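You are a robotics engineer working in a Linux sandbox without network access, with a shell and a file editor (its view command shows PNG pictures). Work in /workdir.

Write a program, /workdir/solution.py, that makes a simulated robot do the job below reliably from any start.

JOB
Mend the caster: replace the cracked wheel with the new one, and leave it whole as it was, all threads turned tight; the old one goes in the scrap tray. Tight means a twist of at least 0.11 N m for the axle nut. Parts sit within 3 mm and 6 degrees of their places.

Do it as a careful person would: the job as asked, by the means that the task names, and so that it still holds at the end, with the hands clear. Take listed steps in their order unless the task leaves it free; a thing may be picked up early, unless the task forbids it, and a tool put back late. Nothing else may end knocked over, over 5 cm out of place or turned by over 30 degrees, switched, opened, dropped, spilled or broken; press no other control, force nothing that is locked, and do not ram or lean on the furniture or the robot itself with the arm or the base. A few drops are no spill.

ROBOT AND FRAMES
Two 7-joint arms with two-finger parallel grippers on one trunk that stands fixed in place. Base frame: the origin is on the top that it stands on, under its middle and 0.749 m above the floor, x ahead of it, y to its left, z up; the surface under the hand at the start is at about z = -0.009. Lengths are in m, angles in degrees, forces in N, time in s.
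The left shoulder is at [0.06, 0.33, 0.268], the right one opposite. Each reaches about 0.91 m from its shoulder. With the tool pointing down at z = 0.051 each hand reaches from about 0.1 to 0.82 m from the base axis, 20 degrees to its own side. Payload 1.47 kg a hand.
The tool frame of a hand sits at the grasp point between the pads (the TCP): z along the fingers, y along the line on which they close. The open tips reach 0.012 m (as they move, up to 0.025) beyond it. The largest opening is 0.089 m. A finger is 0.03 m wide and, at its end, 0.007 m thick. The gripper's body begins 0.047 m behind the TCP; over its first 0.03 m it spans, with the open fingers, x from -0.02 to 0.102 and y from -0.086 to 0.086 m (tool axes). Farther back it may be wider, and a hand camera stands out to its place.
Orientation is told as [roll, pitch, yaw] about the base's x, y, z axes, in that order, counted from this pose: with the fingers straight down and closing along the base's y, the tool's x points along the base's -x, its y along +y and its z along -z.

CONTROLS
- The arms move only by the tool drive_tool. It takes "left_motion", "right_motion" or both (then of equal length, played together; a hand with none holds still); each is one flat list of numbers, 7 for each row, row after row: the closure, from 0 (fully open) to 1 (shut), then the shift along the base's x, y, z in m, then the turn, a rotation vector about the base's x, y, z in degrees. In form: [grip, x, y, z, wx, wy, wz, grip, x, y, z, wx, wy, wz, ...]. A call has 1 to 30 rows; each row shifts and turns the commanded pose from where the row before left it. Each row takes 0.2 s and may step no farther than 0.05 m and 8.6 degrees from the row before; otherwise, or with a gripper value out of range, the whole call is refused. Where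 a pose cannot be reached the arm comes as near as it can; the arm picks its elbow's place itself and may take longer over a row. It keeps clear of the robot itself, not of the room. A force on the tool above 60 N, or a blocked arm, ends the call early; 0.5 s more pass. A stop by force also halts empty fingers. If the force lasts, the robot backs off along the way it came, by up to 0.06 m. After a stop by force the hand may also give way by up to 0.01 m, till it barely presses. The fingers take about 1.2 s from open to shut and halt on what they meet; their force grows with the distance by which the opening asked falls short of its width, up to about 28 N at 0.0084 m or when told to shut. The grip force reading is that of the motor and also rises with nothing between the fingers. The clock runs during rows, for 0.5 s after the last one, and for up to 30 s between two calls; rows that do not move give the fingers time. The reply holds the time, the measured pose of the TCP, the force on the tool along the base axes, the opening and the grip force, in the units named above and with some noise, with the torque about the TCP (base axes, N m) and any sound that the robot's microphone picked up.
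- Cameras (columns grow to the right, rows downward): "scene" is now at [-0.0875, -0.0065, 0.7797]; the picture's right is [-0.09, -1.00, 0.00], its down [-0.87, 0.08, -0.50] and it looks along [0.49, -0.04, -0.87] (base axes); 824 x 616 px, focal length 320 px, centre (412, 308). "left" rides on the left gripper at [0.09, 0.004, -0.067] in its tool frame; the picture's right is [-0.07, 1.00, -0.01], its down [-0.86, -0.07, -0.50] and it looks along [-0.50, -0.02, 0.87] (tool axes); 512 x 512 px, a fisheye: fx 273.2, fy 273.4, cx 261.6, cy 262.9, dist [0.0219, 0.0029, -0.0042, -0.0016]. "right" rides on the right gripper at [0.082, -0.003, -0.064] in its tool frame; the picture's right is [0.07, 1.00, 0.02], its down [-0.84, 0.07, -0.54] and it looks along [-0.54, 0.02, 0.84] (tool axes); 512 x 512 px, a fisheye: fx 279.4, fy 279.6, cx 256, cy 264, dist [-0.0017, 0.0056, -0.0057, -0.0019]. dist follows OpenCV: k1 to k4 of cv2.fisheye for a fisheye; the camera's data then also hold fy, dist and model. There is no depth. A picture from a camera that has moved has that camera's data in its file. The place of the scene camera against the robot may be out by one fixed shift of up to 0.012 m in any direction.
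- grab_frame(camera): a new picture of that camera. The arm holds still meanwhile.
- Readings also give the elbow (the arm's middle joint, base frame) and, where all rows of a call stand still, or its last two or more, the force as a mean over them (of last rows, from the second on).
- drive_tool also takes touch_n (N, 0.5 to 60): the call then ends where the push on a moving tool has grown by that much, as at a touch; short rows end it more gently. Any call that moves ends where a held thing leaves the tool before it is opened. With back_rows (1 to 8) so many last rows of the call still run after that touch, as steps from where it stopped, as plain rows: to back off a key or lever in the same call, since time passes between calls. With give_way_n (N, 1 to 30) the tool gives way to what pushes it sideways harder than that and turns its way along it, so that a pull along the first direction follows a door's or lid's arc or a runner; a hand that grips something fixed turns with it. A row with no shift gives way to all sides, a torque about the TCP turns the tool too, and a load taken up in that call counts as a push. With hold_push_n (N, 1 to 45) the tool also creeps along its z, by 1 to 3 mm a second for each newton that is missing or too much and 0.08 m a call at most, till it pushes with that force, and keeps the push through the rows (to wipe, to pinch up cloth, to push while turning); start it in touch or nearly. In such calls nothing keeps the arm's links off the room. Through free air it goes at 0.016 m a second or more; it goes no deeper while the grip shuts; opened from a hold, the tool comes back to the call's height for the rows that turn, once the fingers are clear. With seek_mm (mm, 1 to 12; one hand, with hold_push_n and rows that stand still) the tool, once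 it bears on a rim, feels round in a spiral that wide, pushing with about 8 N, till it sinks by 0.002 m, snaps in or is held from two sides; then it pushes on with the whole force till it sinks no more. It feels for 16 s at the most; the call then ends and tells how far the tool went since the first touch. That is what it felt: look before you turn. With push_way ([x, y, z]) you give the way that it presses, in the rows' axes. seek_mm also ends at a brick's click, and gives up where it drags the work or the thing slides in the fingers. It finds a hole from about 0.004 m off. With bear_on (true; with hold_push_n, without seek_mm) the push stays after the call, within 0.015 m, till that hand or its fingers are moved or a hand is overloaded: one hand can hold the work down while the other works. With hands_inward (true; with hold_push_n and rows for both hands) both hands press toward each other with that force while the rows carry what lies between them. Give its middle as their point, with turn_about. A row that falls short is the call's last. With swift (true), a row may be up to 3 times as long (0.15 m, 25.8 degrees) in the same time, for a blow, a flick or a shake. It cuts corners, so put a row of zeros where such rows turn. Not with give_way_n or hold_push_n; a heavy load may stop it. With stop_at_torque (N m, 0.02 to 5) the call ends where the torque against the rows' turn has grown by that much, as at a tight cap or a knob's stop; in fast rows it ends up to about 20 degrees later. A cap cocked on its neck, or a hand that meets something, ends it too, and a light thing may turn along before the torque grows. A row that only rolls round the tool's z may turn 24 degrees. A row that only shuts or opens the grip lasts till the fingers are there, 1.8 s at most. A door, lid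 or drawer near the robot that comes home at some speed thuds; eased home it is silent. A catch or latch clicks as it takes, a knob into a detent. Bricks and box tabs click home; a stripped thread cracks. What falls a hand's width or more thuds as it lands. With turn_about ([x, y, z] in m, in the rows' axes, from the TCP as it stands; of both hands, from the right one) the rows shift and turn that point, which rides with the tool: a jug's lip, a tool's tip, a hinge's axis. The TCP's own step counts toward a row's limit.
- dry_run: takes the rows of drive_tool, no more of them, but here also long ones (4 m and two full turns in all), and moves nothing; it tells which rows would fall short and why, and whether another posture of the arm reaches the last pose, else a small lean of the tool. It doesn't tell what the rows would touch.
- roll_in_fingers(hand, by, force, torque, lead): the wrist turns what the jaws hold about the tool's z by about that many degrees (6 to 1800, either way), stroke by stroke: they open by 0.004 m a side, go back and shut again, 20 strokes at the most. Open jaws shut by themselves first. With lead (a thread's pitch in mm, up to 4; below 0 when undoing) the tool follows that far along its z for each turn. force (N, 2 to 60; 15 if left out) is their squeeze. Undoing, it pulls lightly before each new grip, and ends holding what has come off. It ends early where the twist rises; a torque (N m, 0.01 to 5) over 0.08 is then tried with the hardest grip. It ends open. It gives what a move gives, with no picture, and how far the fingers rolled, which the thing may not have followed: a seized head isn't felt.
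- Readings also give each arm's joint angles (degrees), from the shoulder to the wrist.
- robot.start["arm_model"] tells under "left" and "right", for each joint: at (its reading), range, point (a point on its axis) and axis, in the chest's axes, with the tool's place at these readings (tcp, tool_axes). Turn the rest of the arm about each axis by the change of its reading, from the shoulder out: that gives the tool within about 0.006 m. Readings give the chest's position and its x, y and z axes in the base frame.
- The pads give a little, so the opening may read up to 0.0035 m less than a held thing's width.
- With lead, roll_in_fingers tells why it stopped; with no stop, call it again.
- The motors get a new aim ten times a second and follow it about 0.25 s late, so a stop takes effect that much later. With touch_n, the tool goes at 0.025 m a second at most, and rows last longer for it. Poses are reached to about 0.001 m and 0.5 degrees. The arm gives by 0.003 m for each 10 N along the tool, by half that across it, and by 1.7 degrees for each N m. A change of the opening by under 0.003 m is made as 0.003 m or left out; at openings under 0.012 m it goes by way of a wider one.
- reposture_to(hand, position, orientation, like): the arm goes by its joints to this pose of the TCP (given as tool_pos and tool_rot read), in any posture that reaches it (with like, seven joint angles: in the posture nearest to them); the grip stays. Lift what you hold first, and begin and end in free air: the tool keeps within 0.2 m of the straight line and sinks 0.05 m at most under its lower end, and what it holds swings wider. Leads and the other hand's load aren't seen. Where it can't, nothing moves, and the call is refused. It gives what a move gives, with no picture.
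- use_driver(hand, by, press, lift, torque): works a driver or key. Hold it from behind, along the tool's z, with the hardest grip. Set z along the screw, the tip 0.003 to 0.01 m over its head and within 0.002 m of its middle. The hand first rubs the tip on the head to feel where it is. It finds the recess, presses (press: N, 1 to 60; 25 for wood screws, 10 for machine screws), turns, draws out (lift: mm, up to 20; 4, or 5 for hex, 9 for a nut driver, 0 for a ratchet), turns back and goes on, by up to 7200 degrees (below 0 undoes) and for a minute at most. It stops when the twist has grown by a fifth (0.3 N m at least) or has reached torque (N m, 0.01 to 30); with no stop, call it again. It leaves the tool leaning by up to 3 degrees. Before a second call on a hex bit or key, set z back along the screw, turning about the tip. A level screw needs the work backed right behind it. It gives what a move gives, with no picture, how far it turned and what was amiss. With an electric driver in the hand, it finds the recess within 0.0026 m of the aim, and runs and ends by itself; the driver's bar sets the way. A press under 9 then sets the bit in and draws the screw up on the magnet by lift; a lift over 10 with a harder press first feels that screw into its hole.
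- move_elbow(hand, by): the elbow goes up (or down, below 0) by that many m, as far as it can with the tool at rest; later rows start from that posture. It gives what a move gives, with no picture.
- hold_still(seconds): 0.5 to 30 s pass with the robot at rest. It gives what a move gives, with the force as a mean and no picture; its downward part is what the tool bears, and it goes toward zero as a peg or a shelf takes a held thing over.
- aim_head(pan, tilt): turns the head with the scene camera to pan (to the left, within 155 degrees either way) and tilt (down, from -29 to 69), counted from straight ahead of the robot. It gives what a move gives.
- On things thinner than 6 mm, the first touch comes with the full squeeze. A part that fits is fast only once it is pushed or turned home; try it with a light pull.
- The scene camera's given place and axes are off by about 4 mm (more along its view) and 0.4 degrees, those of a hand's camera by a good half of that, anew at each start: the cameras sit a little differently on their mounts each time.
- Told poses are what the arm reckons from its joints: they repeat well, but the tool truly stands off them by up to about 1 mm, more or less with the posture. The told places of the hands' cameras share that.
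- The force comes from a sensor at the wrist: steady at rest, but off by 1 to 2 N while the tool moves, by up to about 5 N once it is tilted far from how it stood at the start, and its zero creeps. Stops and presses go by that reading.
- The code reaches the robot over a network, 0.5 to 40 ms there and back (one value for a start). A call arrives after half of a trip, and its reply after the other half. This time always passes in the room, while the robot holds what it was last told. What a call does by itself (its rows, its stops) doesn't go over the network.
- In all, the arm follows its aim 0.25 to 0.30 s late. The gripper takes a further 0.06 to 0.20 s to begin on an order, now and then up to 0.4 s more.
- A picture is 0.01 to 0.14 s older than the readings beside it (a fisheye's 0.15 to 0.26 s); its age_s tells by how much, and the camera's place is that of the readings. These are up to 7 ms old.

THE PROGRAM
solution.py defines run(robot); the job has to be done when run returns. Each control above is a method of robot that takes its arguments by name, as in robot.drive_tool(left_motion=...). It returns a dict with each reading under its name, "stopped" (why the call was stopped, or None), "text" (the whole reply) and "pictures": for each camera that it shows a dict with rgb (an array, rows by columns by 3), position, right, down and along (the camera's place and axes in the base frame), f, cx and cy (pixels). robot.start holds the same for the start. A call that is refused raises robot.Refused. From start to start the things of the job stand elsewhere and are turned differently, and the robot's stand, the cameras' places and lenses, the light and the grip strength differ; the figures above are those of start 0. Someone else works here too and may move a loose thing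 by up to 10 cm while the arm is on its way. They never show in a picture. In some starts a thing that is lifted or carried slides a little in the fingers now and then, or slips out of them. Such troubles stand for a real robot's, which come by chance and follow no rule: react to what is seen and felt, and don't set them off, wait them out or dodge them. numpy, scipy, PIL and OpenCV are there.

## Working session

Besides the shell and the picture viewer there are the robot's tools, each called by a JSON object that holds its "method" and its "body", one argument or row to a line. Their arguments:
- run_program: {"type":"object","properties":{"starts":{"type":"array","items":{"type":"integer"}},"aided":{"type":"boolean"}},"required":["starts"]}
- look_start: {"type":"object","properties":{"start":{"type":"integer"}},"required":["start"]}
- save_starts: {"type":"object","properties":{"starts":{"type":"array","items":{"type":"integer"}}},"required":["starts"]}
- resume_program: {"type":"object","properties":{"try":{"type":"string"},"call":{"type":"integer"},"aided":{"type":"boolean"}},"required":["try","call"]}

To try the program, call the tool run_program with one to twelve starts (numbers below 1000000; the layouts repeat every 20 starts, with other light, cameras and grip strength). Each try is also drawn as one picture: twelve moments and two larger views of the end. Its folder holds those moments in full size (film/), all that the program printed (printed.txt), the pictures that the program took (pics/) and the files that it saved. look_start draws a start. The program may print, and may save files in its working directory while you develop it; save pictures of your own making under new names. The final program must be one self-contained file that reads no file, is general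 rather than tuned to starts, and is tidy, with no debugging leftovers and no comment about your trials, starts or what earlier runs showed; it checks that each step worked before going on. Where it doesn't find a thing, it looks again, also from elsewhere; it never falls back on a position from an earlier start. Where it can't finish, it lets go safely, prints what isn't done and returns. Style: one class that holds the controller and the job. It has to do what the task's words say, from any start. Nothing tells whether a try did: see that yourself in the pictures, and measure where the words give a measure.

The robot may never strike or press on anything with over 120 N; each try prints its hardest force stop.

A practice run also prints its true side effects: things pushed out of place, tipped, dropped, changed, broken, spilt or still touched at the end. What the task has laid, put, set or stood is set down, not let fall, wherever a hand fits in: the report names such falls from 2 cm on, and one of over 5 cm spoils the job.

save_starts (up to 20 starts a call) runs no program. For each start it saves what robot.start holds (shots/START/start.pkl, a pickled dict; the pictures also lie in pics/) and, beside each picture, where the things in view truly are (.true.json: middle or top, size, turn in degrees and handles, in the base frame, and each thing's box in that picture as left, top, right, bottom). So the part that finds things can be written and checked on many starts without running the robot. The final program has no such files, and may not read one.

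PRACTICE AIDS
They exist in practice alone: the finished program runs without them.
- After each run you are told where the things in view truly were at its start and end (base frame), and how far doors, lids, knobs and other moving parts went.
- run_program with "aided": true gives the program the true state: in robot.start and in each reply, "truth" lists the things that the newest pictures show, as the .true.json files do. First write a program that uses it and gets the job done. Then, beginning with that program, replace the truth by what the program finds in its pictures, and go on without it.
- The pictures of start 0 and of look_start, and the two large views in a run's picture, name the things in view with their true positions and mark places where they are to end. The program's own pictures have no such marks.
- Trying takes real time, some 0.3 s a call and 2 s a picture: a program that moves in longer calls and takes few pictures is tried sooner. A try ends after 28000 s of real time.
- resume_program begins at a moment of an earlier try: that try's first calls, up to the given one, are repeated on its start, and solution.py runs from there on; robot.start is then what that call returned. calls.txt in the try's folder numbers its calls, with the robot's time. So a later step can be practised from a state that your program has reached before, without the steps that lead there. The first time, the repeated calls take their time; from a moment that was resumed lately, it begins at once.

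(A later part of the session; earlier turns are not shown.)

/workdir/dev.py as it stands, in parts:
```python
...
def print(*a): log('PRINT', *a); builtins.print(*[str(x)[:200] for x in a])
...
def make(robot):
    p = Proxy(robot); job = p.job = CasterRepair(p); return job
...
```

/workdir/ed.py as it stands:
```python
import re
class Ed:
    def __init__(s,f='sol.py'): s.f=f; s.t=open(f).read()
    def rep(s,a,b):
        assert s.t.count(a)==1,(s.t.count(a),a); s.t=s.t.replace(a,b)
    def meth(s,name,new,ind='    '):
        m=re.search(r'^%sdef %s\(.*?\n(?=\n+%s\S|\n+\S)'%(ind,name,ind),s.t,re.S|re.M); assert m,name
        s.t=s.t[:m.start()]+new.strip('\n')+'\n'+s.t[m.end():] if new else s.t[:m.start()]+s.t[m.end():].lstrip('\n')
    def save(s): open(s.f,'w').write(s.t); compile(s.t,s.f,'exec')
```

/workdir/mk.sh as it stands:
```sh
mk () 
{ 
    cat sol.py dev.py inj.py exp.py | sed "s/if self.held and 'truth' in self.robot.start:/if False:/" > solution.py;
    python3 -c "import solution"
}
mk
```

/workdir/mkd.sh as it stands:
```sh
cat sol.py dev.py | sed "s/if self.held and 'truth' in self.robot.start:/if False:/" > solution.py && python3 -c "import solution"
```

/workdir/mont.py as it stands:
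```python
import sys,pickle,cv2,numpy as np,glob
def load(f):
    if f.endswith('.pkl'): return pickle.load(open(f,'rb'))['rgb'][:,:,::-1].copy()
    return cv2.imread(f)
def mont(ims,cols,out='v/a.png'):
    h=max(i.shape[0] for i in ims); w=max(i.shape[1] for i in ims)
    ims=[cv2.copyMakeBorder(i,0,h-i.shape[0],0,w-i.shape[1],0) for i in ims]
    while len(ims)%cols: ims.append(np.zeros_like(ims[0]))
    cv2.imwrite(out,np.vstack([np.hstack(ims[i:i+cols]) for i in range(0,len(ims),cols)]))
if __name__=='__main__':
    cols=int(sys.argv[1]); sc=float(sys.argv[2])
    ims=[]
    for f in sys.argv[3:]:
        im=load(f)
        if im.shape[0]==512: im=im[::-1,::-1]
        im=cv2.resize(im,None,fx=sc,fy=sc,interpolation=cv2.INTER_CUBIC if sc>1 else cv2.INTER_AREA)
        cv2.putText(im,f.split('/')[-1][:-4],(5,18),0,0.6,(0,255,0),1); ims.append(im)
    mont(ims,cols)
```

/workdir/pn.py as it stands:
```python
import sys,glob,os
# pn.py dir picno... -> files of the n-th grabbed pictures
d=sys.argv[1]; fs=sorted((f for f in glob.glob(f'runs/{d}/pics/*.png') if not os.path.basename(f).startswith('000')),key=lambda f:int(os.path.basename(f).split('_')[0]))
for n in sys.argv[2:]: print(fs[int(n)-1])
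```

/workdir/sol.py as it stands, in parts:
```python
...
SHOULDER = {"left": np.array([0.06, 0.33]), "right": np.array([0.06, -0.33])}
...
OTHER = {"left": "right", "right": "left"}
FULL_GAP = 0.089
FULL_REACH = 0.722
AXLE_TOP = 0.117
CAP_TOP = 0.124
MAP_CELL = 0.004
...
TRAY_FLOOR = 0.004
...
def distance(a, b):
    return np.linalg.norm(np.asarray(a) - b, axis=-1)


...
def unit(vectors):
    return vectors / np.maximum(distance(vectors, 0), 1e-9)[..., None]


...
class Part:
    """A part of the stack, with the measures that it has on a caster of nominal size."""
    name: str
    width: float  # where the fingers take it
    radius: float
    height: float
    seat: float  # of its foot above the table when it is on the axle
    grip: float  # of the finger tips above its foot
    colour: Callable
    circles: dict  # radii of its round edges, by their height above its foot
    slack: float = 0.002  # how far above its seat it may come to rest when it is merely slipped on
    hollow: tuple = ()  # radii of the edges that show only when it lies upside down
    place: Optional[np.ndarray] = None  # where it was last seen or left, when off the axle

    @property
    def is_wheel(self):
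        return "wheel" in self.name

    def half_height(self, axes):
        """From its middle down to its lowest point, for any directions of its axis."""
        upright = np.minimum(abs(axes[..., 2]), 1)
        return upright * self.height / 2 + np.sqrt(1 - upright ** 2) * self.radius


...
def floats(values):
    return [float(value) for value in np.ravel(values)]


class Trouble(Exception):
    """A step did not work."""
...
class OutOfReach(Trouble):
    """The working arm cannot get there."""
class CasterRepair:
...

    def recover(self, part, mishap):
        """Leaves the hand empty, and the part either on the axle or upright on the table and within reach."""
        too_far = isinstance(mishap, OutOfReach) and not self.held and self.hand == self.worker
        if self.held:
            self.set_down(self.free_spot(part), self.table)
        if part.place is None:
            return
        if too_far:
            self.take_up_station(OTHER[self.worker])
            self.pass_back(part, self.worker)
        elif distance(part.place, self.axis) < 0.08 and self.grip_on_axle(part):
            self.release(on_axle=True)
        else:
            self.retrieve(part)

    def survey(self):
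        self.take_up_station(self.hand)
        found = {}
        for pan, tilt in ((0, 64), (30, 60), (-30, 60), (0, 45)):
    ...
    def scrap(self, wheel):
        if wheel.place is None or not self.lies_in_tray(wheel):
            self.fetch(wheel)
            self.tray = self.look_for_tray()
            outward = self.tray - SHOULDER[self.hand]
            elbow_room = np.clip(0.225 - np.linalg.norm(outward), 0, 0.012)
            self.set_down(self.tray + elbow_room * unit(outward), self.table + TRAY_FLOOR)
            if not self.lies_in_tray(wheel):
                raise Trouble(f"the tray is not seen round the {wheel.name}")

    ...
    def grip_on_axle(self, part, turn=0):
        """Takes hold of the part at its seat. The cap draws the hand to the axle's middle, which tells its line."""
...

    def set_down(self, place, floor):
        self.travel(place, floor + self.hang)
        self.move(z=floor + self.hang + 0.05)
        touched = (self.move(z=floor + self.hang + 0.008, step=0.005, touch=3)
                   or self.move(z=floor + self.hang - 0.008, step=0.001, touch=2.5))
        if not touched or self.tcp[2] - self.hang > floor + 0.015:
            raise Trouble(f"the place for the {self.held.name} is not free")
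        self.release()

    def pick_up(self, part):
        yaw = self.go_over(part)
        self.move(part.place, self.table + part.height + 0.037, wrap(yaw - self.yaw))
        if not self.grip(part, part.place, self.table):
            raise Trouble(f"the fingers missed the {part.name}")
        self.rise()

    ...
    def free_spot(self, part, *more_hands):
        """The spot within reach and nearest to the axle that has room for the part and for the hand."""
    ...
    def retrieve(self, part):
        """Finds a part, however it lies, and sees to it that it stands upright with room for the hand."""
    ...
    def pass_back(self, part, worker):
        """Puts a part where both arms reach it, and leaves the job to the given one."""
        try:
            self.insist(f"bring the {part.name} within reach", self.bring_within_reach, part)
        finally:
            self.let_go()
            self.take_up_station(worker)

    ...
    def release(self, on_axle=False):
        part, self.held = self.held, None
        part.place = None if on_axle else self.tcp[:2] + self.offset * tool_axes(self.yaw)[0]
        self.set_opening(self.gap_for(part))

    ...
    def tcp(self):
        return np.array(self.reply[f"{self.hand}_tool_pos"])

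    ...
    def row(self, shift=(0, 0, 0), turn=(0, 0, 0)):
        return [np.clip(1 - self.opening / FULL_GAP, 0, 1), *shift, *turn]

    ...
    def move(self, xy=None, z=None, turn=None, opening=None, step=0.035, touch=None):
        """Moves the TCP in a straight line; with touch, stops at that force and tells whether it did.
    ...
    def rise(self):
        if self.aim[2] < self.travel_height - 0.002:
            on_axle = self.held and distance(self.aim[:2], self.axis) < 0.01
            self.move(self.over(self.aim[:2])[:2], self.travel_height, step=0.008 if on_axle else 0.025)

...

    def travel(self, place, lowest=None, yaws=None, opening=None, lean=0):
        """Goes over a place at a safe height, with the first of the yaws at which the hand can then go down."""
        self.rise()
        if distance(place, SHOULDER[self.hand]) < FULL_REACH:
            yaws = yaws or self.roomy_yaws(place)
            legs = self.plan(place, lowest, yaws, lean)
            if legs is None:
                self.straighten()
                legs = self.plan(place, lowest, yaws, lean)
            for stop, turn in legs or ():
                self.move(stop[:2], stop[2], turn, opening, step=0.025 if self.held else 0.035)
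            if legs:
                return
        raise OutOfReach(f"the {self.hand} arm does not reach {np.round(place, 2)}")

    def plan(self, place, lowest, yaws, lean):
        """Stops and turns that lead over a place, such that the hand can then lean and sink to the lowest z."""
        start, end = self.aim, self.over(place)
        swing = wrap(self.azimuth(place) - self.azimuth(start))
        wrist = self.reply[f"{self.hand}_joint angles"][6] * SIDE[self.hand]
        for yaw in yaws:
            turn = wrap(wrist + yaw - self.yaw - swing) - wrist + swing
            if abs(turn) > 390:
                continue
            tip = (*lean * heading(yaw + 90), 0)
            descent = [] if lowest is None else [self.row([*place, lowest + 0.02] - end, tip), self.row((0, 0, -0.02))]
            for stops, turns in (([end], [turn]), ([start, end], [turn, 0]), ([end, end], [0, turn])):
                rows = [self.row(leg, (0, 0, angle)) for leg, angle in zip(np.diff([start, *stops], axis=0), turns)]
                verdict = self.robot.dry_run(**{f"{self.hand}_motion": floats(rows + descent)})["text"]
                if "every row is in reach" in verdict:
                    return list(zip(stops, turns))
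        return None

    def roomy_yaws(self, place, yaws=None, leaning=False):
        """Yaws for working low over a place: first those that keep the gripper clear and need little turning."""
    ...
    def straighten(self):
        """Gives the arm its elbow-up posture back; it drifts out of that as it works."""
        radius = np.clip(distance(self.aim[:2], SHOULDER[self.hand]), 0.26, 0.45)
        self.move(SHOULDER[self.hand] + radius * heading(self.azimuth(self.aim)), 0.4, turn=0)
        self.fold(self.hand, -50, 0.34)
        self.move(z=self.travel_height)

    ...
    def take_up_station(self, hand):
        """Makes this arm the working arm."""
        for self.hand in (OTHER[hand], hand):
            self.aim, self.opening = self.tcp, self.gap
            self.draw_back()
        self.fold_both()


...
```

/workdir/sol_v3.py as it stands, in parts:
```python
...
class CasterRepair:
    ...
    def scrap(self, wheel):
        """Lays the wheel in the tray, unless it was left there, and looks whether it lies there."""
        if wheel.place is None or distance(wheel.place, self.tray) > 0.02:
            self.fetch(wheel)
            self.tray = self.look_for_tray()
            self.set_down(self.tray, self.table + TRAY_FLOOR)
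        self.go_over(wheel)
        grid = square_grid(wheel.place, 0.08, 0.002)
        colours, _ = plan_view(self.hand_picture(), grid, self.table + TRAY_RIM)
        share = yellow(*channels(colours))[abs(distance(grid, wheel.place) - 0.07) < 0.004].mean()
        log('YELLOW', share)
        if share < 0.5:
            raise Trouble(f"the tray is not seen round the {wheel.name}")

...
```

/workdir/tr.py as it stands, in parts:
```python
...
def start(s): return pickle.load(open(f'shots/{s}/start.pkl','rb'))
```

```bash
cd /workdir && n=$(grep -n "> look_for_tray" runs/033_start151/log.txt | head -1 | cut -d: -f1); sed -n "$n,+60p" runs/033_start151/log.txt | grep -v " dry " | cut -c1-420 | head -30; echo; grep -n -B3 "fell short" runs/033_start151/log.txt | grep drive | cut -c1-400; grep -n -B8 "is not free" runs/033_start136/log.txt | head -12 | cut -c1-220
```

```text
> look_for_tray ()
    #154 pic 17 scene
      T cracked wheel [0.245, 0.031, 0.142] yaw -85.0 tilt 0 [0.127, 0.157]
< look_for_tray [0.2446, 0.2362]
> set_down ([0.2553, 0.2307],0.0029)
    #156 drive  t 441.4 [0.2553, 0.2308, 0.1719] [0.1, 0.1, 122.9] F [-0.5, -0.1, -3.0] M [0.02, -0.04, 0.01] g 0.0376  
    #157 drive  t 444.1 [0.2554, 0.2305, 0.0986] [0.1, 0.1, 122.9] F [-0.6, -0.1, -3.1] M [0.02, -0.06, 0.01] g 0.0376  
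    #158 drive {'touch_n': 3} t 445.0 [0.2554, 0.2307, 0.0939] [0.1, 0.1, 122.9] F [-0.2, -0.3, -3.1] M [0.04, -0.01, 0.02] g 0.0376  ["left hand out of reach, approached as far as the arm can: row 2 (row 2: the arm would meet the robot's body; short by 0.005 m and 0.0 degrees)"]
    #159 hold_  t 446.5 [0.2555, 0.2307, 0.094] [0.1, 0.1, 122.9] F [-0.2, -0.4, -3.1] M [0.06, -0.02, 0.02] g 0.0376  
PRINT Trying again to lay the cracked wheel in the scrap tray: the left arm fell short.
> recover (cracked wheel,the left arm fell short)
> free_spot (cracked wheel)
    #160 pic 18 scene
      T cracked wheel [0.255, 0.231, 0.063] yaw -85.0 tilt 0 [0.049, 0.078]
< free_spot [0.47, 0.548]
> set_down ([0.47, 0.548],-0.0011)
    #161 drive  t 448.8 [0.2551, 0.2307, 0.1713] [0.1, 0.1, 122.9] F [-0.2, -0.2, -3.1] M [0.05, -0.02, 0.01] g 0.0376  
    #163 drive  t 452.6 [0.4703, 0.5475, 0.1714] [0.1, 0.1, 122.9] F [-0.2, -0.1, -3.1] M [0.02, -0.02, 0.0] g 0.0376  
    #164 drive  t 454.7 [0.469, 0.5468, 0.0936] [0.1, 0.1, 122.9] F [-0.1, -0.3, -2.9] M [0.04, 0.0, 0.01] g 0.0376  
    #165 drive {'touch_n': 3} t 457.1 [0.4696, 0.5474, 0.0511] [0.1, 0.1, 122.9] F [-0.4, -0.2, -2.8] M [0.03, -0.05, 0.01] g 0.0376  
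    #166 drive {'touch_n': 2.5} t 459.7 [0.4698, 0.5474, 0.0437] [0.1, 0.1, 122.9] F [-0.1, -0.3, -2.7] M [0.03, -0.03, 0.01] g 0.0376 stopped in row 11 (left hand): TOUCH 
    #167 drive  t 460.9 [0.4698, 0.5475, 0.0437] [0.1, 0.1, 122.9] F [-0.1, -0.1, -0.1] M [0.01, -0.01, 0.01] g 0.0531  
> retrieve (cracked wheel)
> search (cracked wheel)
    #168 drive  t 464.0 [0.47, 0.5469, 0.1719] [0.1, 0.1, 122.9] F [-0.3, -0.1, -0.3] M [0.0, -0.03, 0.01] g 0.0531  
    #170 drive  t 469.0 [0.47, 0.5472, 0.1713] [-0.2, 0.2, -61.8] F [-0.3, -0.3, -0.2] M [0.05, -0.03, 0.01] g 0.0888  
    #171 hold_  t 470.0 [0.47, 0.5472, 0.1712] [-0.2, 0.1, -62.1] F [-0.3, -0.2, -0.2] M [0.04, -0.02, 0.01] g 0.0888  
    #172 pic 19 left
      T cracked wheel [0.47, 0.548, 0.013] yaw -85.0 tilt 0 [-0.002, 0.028]
    #174 drive  t 471.2 [0.39, 0.5043, 0.1714] [0.0, 0.1, -62.1] F [-0.3, 0.0, -0.4] M [0.0, -0.01, 0.01] g 0.0888  

247-    #157 drive  t 444.1 [0.2554, 0.2305, 0.0986] [0.1, 0.1, 122.9] F [-0.6, -0.1, -3.1] M [0.02, -0.06, 0.01] g 0.0376  
248-    #158 drive {'touch_n': 3} t 445.0 [0.2554, 0.2307, 0.0939] [0.1, 0.1, 122.9] F [-0.2, -0.3, -3.1] M [0.04, -0.01, 0.02] g 0.0376  ["left hand out of reach, approached as far as the arm can: row 2 (row 2: the arm would meet the robot's body; short by 0.005 m and 0.0 degrees)"]
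363-    #243 drive  t 556.5 [0.2544, 0.2309, 0.0976] [0.0, 0.0, 177.9] F [-0.4, 0.0, -3.2] M [-0.01, -0.05, 0.0] g 0.038  
364-    #244 drive {'touch_n': 3} t 558.1 [0.2547, 0.2312, 0.0883] [0.0, 0.0, 177.8] F [-0.1, 0.1, -3.2] M [-0.01, -0.01, 0.0] g 0.038  ["left hand out of reach, approached as far as the arm can: row 3 (row 3: the arm would meet the robot's body; short by 0.005 m and 0.0 degrees)"]
467-    #321 drive  t 652.5 [0.2531, 0.2309, 0.0981] [0.1, 0.0, 171.1] F [0.0, -0.3, -3.2] M [0.03, 0.0, 0.01] g 0.0372  
468-    #322 drive {'touch_n': 3} t 653.3 [0.2533, 0.231, 0.0983] [0.1, 0.0, 171.1] F [0.0, -0.2, -3.3] M [0.01, 0.01, 0.0] g 0.0372  ["left hand out of reach, approached as far as the arm can: row 1 (row 1: the arm would meet the robot's body; short by 0.005 m and 0.0 degrees)"]
584-    #408 drive  t 762.6 [0.2542, 0.2314, 0.0976] [0.0, -0.1, 178.4] F [0.2, 0.0, -3.6] M [0.0, 0.04, 0.02] g 0.0376  
585-    #409 drive {'touch_n': 3} t 764.1 [0.255, 0.2316, 0.0877] [0.0, 0.0, 178.3] F [0.2, 0.1, -3.4] M [-0.01, 0.03, 0.01] g 0.0376  ["left hand out of reach, approached as far as the arm can: row 3 (row 3: the arm would meet the robot's body; short by 0.004 m and 0.0 degrees)"]
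700-    #494 drive  t 873.1 [0.2533, 0.2315, 0.0984] [0.0, 0.1, 178.1] F [0.2, -0.1, -3.2] M [0.02, 0.05, 0.01] g 0.0363  
701-    #495 drive {'touch_n': 3} t 874.7 [0.2542, 0.231, 0.0881] [0.1, 0.1, 178.1] F [0.4, 0.0, -3.5] M [0.0, 0.06, 0.0] g 0.0363  ["left hand out of reach, approached as far as the arm can: row 3 (row 3: the arm would meet the robot's body; short by 0.004 m and 0.0 degrees)"]
816-    #580 drive  t 984.1 [0.2547, 0.2304, 0.0975] [0.0, 0.1, 177.9] F [0.3, -0.1, -3.2] M [0.02, 0.05, 0.01] g 0.038  
817-    #581 drive {'touch_n': 3} t 985.6 [0.2546, 0.2308, 0.088] [0.1, 0.1, 177.9] F [0.4, -0.1, -2.9] M [0.02, 0.06, 0.02] g 0.038  ["left hand out of reach, approached as far as the arm can: row 3 (row 3: the arm would meet the robot's body; short by 0.004 m and 0.0 degrees)"]
305-> free_spot (bearing)
306-    #202 pic 26 scene
307-      T wheel bearing [0.216, -0.021, 0.145] yaw -91.0 tilt 0 [0.137, 0.152]
308-< free_spot [0.406, 0.324]
309-> set_down ([0.406, 0.324],-0.0019)
310-    #204 drive  t 479.8 [0.4055, 0.3246, 0.1698] [-0.1, 0.0, 100.3] F [0.2, 0.0, -0.2] M [0.0, 0.03, 0.0] g 0.0255  
311-    #205 drive  t 482.1 [0.4054, 0.3243, 0.0808] [-0.1, 0.0, 100.4] F [0.1, 0.2, -0.4] M [-0.04, 0.03, 0.01] g 0.0255  
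312-    #206 drive {'touch_n': 3} t 483.9 [0.4054, 0.3237, 0.0612] [-0.2, 0.0, 100.3] F [0.1, 0.4, -0.3] M [-0.07, 0.03, 0.0] g 0.0255 stopped in row 6 (left hand): TOUCH 
313:PRINT Trying again to take off the bearing: the place for the bearing is not free.
314:> recover (bearing,the place for the bearing is not free)
```

```bash
cd /workdir && sed -n 313,330p runs/033_start136/log.txt | cut -c1-200; python3 mont.py 1 1.3 $(python3 pn.py 033_start136 27); cat > exp.py <<'E'

def run(robot):
    j=make(robot); j.opening=0; j.table=-.0011; j.held=j.old_wheel; j.hang=.046
    print(robot.start['left_joint angles'], j.tcp)
    tray=np.array([0.24,0.2374]); u=unit(tray-SHOULDER['left'])
    j.straighten(); print(j.reply['left_joint angles'], j.tcp, j.yaw)
    for d in (-.03,-.02,-.01,0,.01,.02,.03):
        p=tray+d*u; s=''
        for turn in range(-100,141,20):
            rows=[j.row([*(p-j.tcp[:2]),0],(0,0,turn))]+[j.row((0,0,-.005))]*26
            t=robot.dry_run(left_motion=floats(rows))['text']; s+='o' if 'every row' in t else 'x'
        print('%.3f'%distance(p,SHOULDER['left']),s)
    j.move(tray+.005*u); print(j.reply['left_joint angles'], j.reply['left_elbow'])
    j.move(z=.06,step=.005,touch=3); print(j.reply['left_joint angles'], j.reply['left_elbow'])
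E
bash mk.sh
```

```text
PRINT Trying again to take off the bearing: the place for the bearing is not free.
> recover (bearing,the place for the bearing is not free)
> free_spot (bearing)
    #207 pic 27 scene
< free_spot [0.406, 0.324]
> set_down ([0.406, 0.324],-0.0019)
    #208 drive  t 486.7 [0.4055, 0.3239, 0.1709] [-0.2, 0.0, 100.3] F [0.9, -0.1, -0.4] M [0.0, 0.14, -0.01] g 0.0255  
    #210 drive  t 487.5 [0.4053, 0.324, 0.1704] [-0.2, 0.0, 100.3] F [1.0, 0.2, -0.3] M [-0.04, 0.17, -0.01] g 0.0255  
    #211 drive  t 489.8 [0.4051, 0.3236, 0.0809] [-0.1, 0.0, 100.3] F [0.3, 0.1, -0.3] M [-0.03, 0.06, 0.0] g 0.0255  
    #212 drive {'touch_n': 3} t 492.1 [0.4059, 0.3244, 0.0392] [-0.2, 0.0, 100.3] F [0.6, -0.5, -0.1] M [-0.02, 0.08, 0.0] g 0.0255  
    #213 drive {'touch_n': 2.5} t 494.8 [0.4056, 0.324, 0.0307] [-0.2, 0.0, 100.3] F [0.4, 0.2, 0.9] M [-0.01, 0.08, 0.0] g 0.0255 stopped in row 11 (left hand): TOUCH 
    #214 drive  t 496.0 [0.4053, 0.3238, 0.0304] [-0.1, 0.0, 100.3] F [-1.1, -0.6, -0.2] M [-0.08, 0.06, -0.01] g 0.0411  
> retrieve (bearing)
> search (bearing)
    #215 drive  t 499.3 [0.4056, 0.3244, 0.1706] [-0.2, 0.0, 100.3] F [0.4, 0.3, 0.5] M [-0.05, 0.07, -0.01] g 0.0417  
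    #217 drive  t 504.2 [0.4059, 0.3242, 0.1702] [-0.3, -0.1, -90.9] F [0.1, 0.4, 0.3] M [-0.07, 0.02, -0.01] g 0.0888  
    #218 hold_  t 505.2 [0.4059, 0.3243, 0.1701] [-0.3, -0.1, -90.8] F [0.1, 0.3, 0.2] M [-0.06, 0.02, 0.0] g 0.0888  
    #219 pic 28 left
```

{"method": "resume_program", "body": {
  "try": "033_start151",
  "call": 153
}}

```text
start 151: the program ran to its end; ended at 461 s after 97 calls; force stops 0; side effects: cw wheel old is still touched; picture: runs/034_start151/film.png
truly, at the start (base frame, m): new wheel middle [0.291, -0.126, 0.013], turned -83.0 degrees; thread guard middle [0.245, 0.031, 0.072], turned -85.0 degrees; thick washer middle [0.245, 0.031, 0.088], turned -85.0 degrees; axle nut middle [0.245, 0.031, 0.096], turned -85.0 degrees; axle cap middle [0.245, 0.031, 0.111], turned -85.0 degrees; cracked wheel middle [0.245, 0.031, 0.051], turned -85.0 degrees; scrap top [0.244, 0.234, 0.002], turned -86.0 degrees; caster leaflet middle [0.483, -0.181, 0.124], turned -87.0 degrees; scrap tray middle [0.244, 0.234, 0.016], turned -86.0 degrees; duct tape middle [0.543, 0.203, 0.024], turned -29.0 degrees; rubber mallet middle [0.545, 0.559, 0.027], turned -81.0 degrees
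truly, at the end (base frame, m): wheel bearing middle [0.245, 0.031, 0.035], turned -85.0 degrees; new wheel middle [0.291, -0.126, 0.013], turned -83.0 degrees; thread guard middle [0.434, 0.424, 0.004], turned -84.0 degrees; thick washer middle [0.421, 0.337, 0.0], turned -115.0 degrees; axle nut middle [0.267, -0.242, 0.003], turned 129.0 degrees; axle cap middle [0.167, -0.121, 0.006], turned -85.0 degrees; cracked wheel middle [0.243, 0.235, 0.03], turned -78.0 degrees; scrap top [0.244, 0.234, 0.002], turned -86.0 degrees; scrap tray middle [0.244, 0.234, 0.016], turned -86.0 degrees; duct tape middle [0.543, 0.203, 0.024], turned -29.0 degrees; rubber mallet middle [0.545, 0.559, 0.027], turned -81.0 degrees
[-60.6, 35.0, 123.2, 143.8, -33.0, 61.5, 28.1] [0.2455 0.0303 0.1723]
[46.1, -17.7, 3.8, 143.7, 1.4, 53.9, -1.2] [0.2916 0.0545 0.1779] 130.0
0.172 ooooooooooooo
0.182 ooooooooooooo
0.192 ooooooooooooo
0.202 ooooooooooooo
0.212 ooooooooooooo
0.222 ooooooooooooo
0.232 ooooooooooooo
[36.7, -57.8, -8.7, 167.4, -7.8, 70.2, -15.3] [-0.1119, 0.4681, 0.468]
[35.0, -38.9, -12.4, 180.4, -12.6, 38.4, -14.9] [-0.051, 0.4221, 0.528]
```

View /workdir/v/a.png

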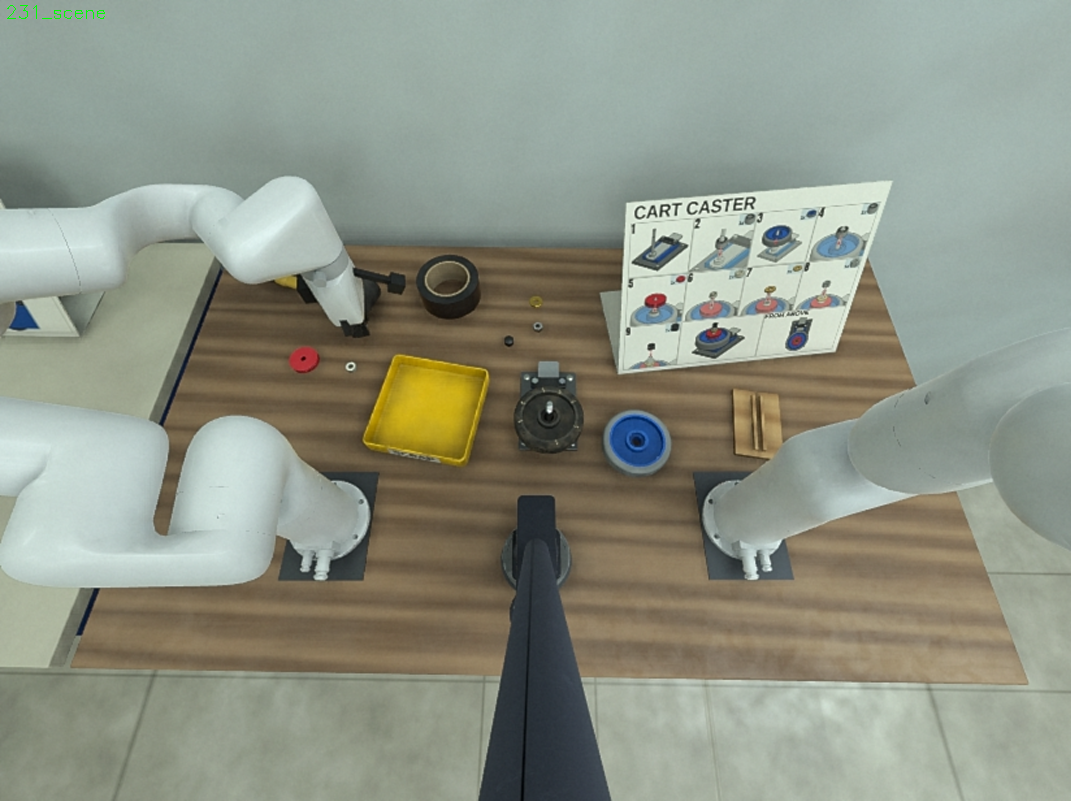

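```bash
cd /workdir && cat > /tmp/e.py <<'E'
from ed import *
e=Ed()
e.rep('''            outward = self.tray - SHOULDER[self.hand]
            elbow_room = np.clip(0.225 - np.linalg.norm(outward), 0, 0.012)
            self.set_down(self.tray + elbow_room * unit(outward), self.table + TRAY_FLOOR)
''','''            self.set_down(self.tray, self.table + TRAY_FLOOR)
''')
e.meth('set_down','''
    def set_down(self, place, floor):
        """Lowers the held part till it rests, and lets go. A touch that comes early has to come twice to count."""
        rests = floor + self.hang
        self.travel(place, rests)
        self.move(z=rests + 0.05)
        for _ in range(2):
            touched = (self.move(z=rests + 0.008, step=0.005, touch=3)
                       or self.move(z=rests - 0.008, step=0.001, touch=2.5))
            if self.tcp[2] < rests + 0.003:
                break
        if not touched or self.tcp[2] > rests + 0.015:
            raise Trouble(f"the place for the {self.held.name} is not free")
        self.release()
''')
e.meth('recover','''
    def recover(self, part, mishap):
        """Leaves the hand empty, and the part either on the axle or upright on the table and within reach."""
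        too_far = isinstance(mishap, OutOfReach) and not self.held and self.hand == self.worker
        if isinstance(mishap, OutOfReach):
            self.straighten()
        if self.held:
            self.set_down(self.free_spot(part), self.table)
        if part.place is None:
            return
        if too_far and distance(part.place, SHOULDER[OTHER[self.worker]]) < FULL_REACH:
            self.take_up_station(OTHER[self.worker])
            self.pass_back(part, self.worker)
        elif distance(part.place, self.axis) < 0.08 and self.grip_on_axle(part):
            self.release(on_axle=True)
        else:
            self.retrieve(part)
''')
e.meth('travel','''
    def travel(self, place, lowest=None, yaws=None, opening=None, lean=0):
        """Goes over a place at a safe height, with the first of the yaws at which the hand can then go down."""
        self.rise()
        radius = distance(place, SHOULDER[self.hand])
        if radius < CRAMPED_REACH and abs(self.joints[2]) > 45:
            self.straighten()
        if radius < FULL_REACH:
            yaws = yaws or self.roomy_yaws(place)
            legs = self.plan(place, lowest, yaws, lean)
            if legs is None:
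                self.straighten()
                legs = self.plan(place, lowest, yaws, lean)
            for stop, turn in legs or ():
                self.move(stop[:2], stop[2], turn, opening, step=0.025 if self.held else 0.035)
            if legs:
                return
        raise OutOfReach(f"the {self.hand} arm does not reach {np.round(place, 2)}")
''')
e.rep('FULL_REACH = 0.722\n','FULL_REACH = 0.722\nCRAMPED_REACH = 0.25  # nearer to its shoulder than this, an arm needs its elbow upright\n')
e.rep('''self.reply[f"{self.hand}_joint angles"][6]''','self.joints[6]')
e.rep('''    @property
    def gap(self):''','''    @property
    def joints(self):
        return self.reply[f"{self.hand}_joint angles"]

    @property
    def gap(self):''')
e.rep('''it drifts out of that as it works."""
''','''it drifts out of that as it works."""
        self.rise()
''')
e.save()
E
PYTHONPATH=. python3 /tmp/e.py && bash mkd.sh; grep -n -B9 "fingers missed" runs/033_start13[14]/log.txt | grep -v "^--" | cut -c20-230 | head -40
```

```text
og.txt-386-< match ([0.3699, 0.3964],0.9595)
og.txt-387-< close_look ([0.3699, 0.3964],121.9000)
og.txt-388-    #252 drive  t 610.4 [0.3698, 0.3969, 0.0435] [0.0, 0.3, 121.9] F [0.2, -0.4, -0.3] M [0.07, 0.03, 0.0] g 0.0329  
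og.txt-389-> grip (spacer,[0.3698, 0.3967],-0.0021)
og.txt-390-    #253 drive  t 611.1 [0.3697, 0.3972, 0.0424] [-0.1, 0.3, 121.9] F [0.2, -0.3, -0.6] M [0.04, 0.03, 0.01] g 0.0329  
og.txt-391-    #254 drive {'touch_n': 3} t 613.1 [0.3697, 0.397, 0.024] [-0.1, 0.3, 121.9] F [0.0, -0.3, -0.6] M [0.04, 0.0, -0.01] g 0.0329  
og.txt-392-    #255 drive  t 614.5 [0.3698, 0.397, 0.0239] [-0.1, 0.3, 121.9] F [0.2, -0.3, -0.5] M [0.04, 0.03, 0.0] g 0.0  
og.txt-393-    #256 drive  t 615.9 [0.3698, 0.397, 0.0239] [-0.1, 0.3, 121.9] F [0.0, -0.2, -0.6] M [0.03, 0.01, 0.0] g 0.0329  
og.txt-394-< grip False
og.txt:395:PRINT Trying again to fit the spacer: the fingers missed the spacer.
og.txt:396:> recover (spacer,the fingers missed the spacer)
og.txt-493-< match ([0.1557, -0.1047],0.5170)
og.txt-494-< close_look ([0.1557, -0.1047],161.3000)
og.txt-495-    #318 drive  t 864.3 [0.1535, -0.1043, 0.0435] [-0.3, 0.1, 161.3] F [0.5, 0.0, -0.2] M [0.0, 0.09, 0.01] g 0.0357  
og.txt-496-> grip (cap,[0.1544, -0.1043],-0.0088)
og.txt-497-    #319 drive  t 865.1 [0.1547, -0.1042, 0.0427] [-0.3, 0.1, 161.3] F [0.5, -0.1, -0.6] M [0.01, 0.07, -0.01] g 0.0357  
og.txt-498-    #320 drive {'touch_n': 3} t 867.5 [0.1544, -0.1045, 0.0184] [-0.3, 0.2, 161.3] F [0.6, -0.2, -0.1] M [-0.01, 0.09, 0.0] g 0.0357  
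og.txt-499-    #321 drive  t 868.8 [0.1544, -0.1045, 0.0183] [-0.3, 0.2, 161.3] F [0.6, -0.2, -0.2] M [0.0, 0.08, 0.0] g 0.0  
og.txt-500-    #322 drive  t 870.2 [0.1544, -0.1045, 0.0183] [-0.3, 0.2, 161.3] F [0.7, -0.1, -0.2] M [0.0, 0.1, -0.01] g 0.036  
og.txt-501-< grip False
og.txt:502:PRINT Trying again to fit the cap: the fingers missed the cap.
og.txt:503:> recover (cap,the fingers missed the cap)
```

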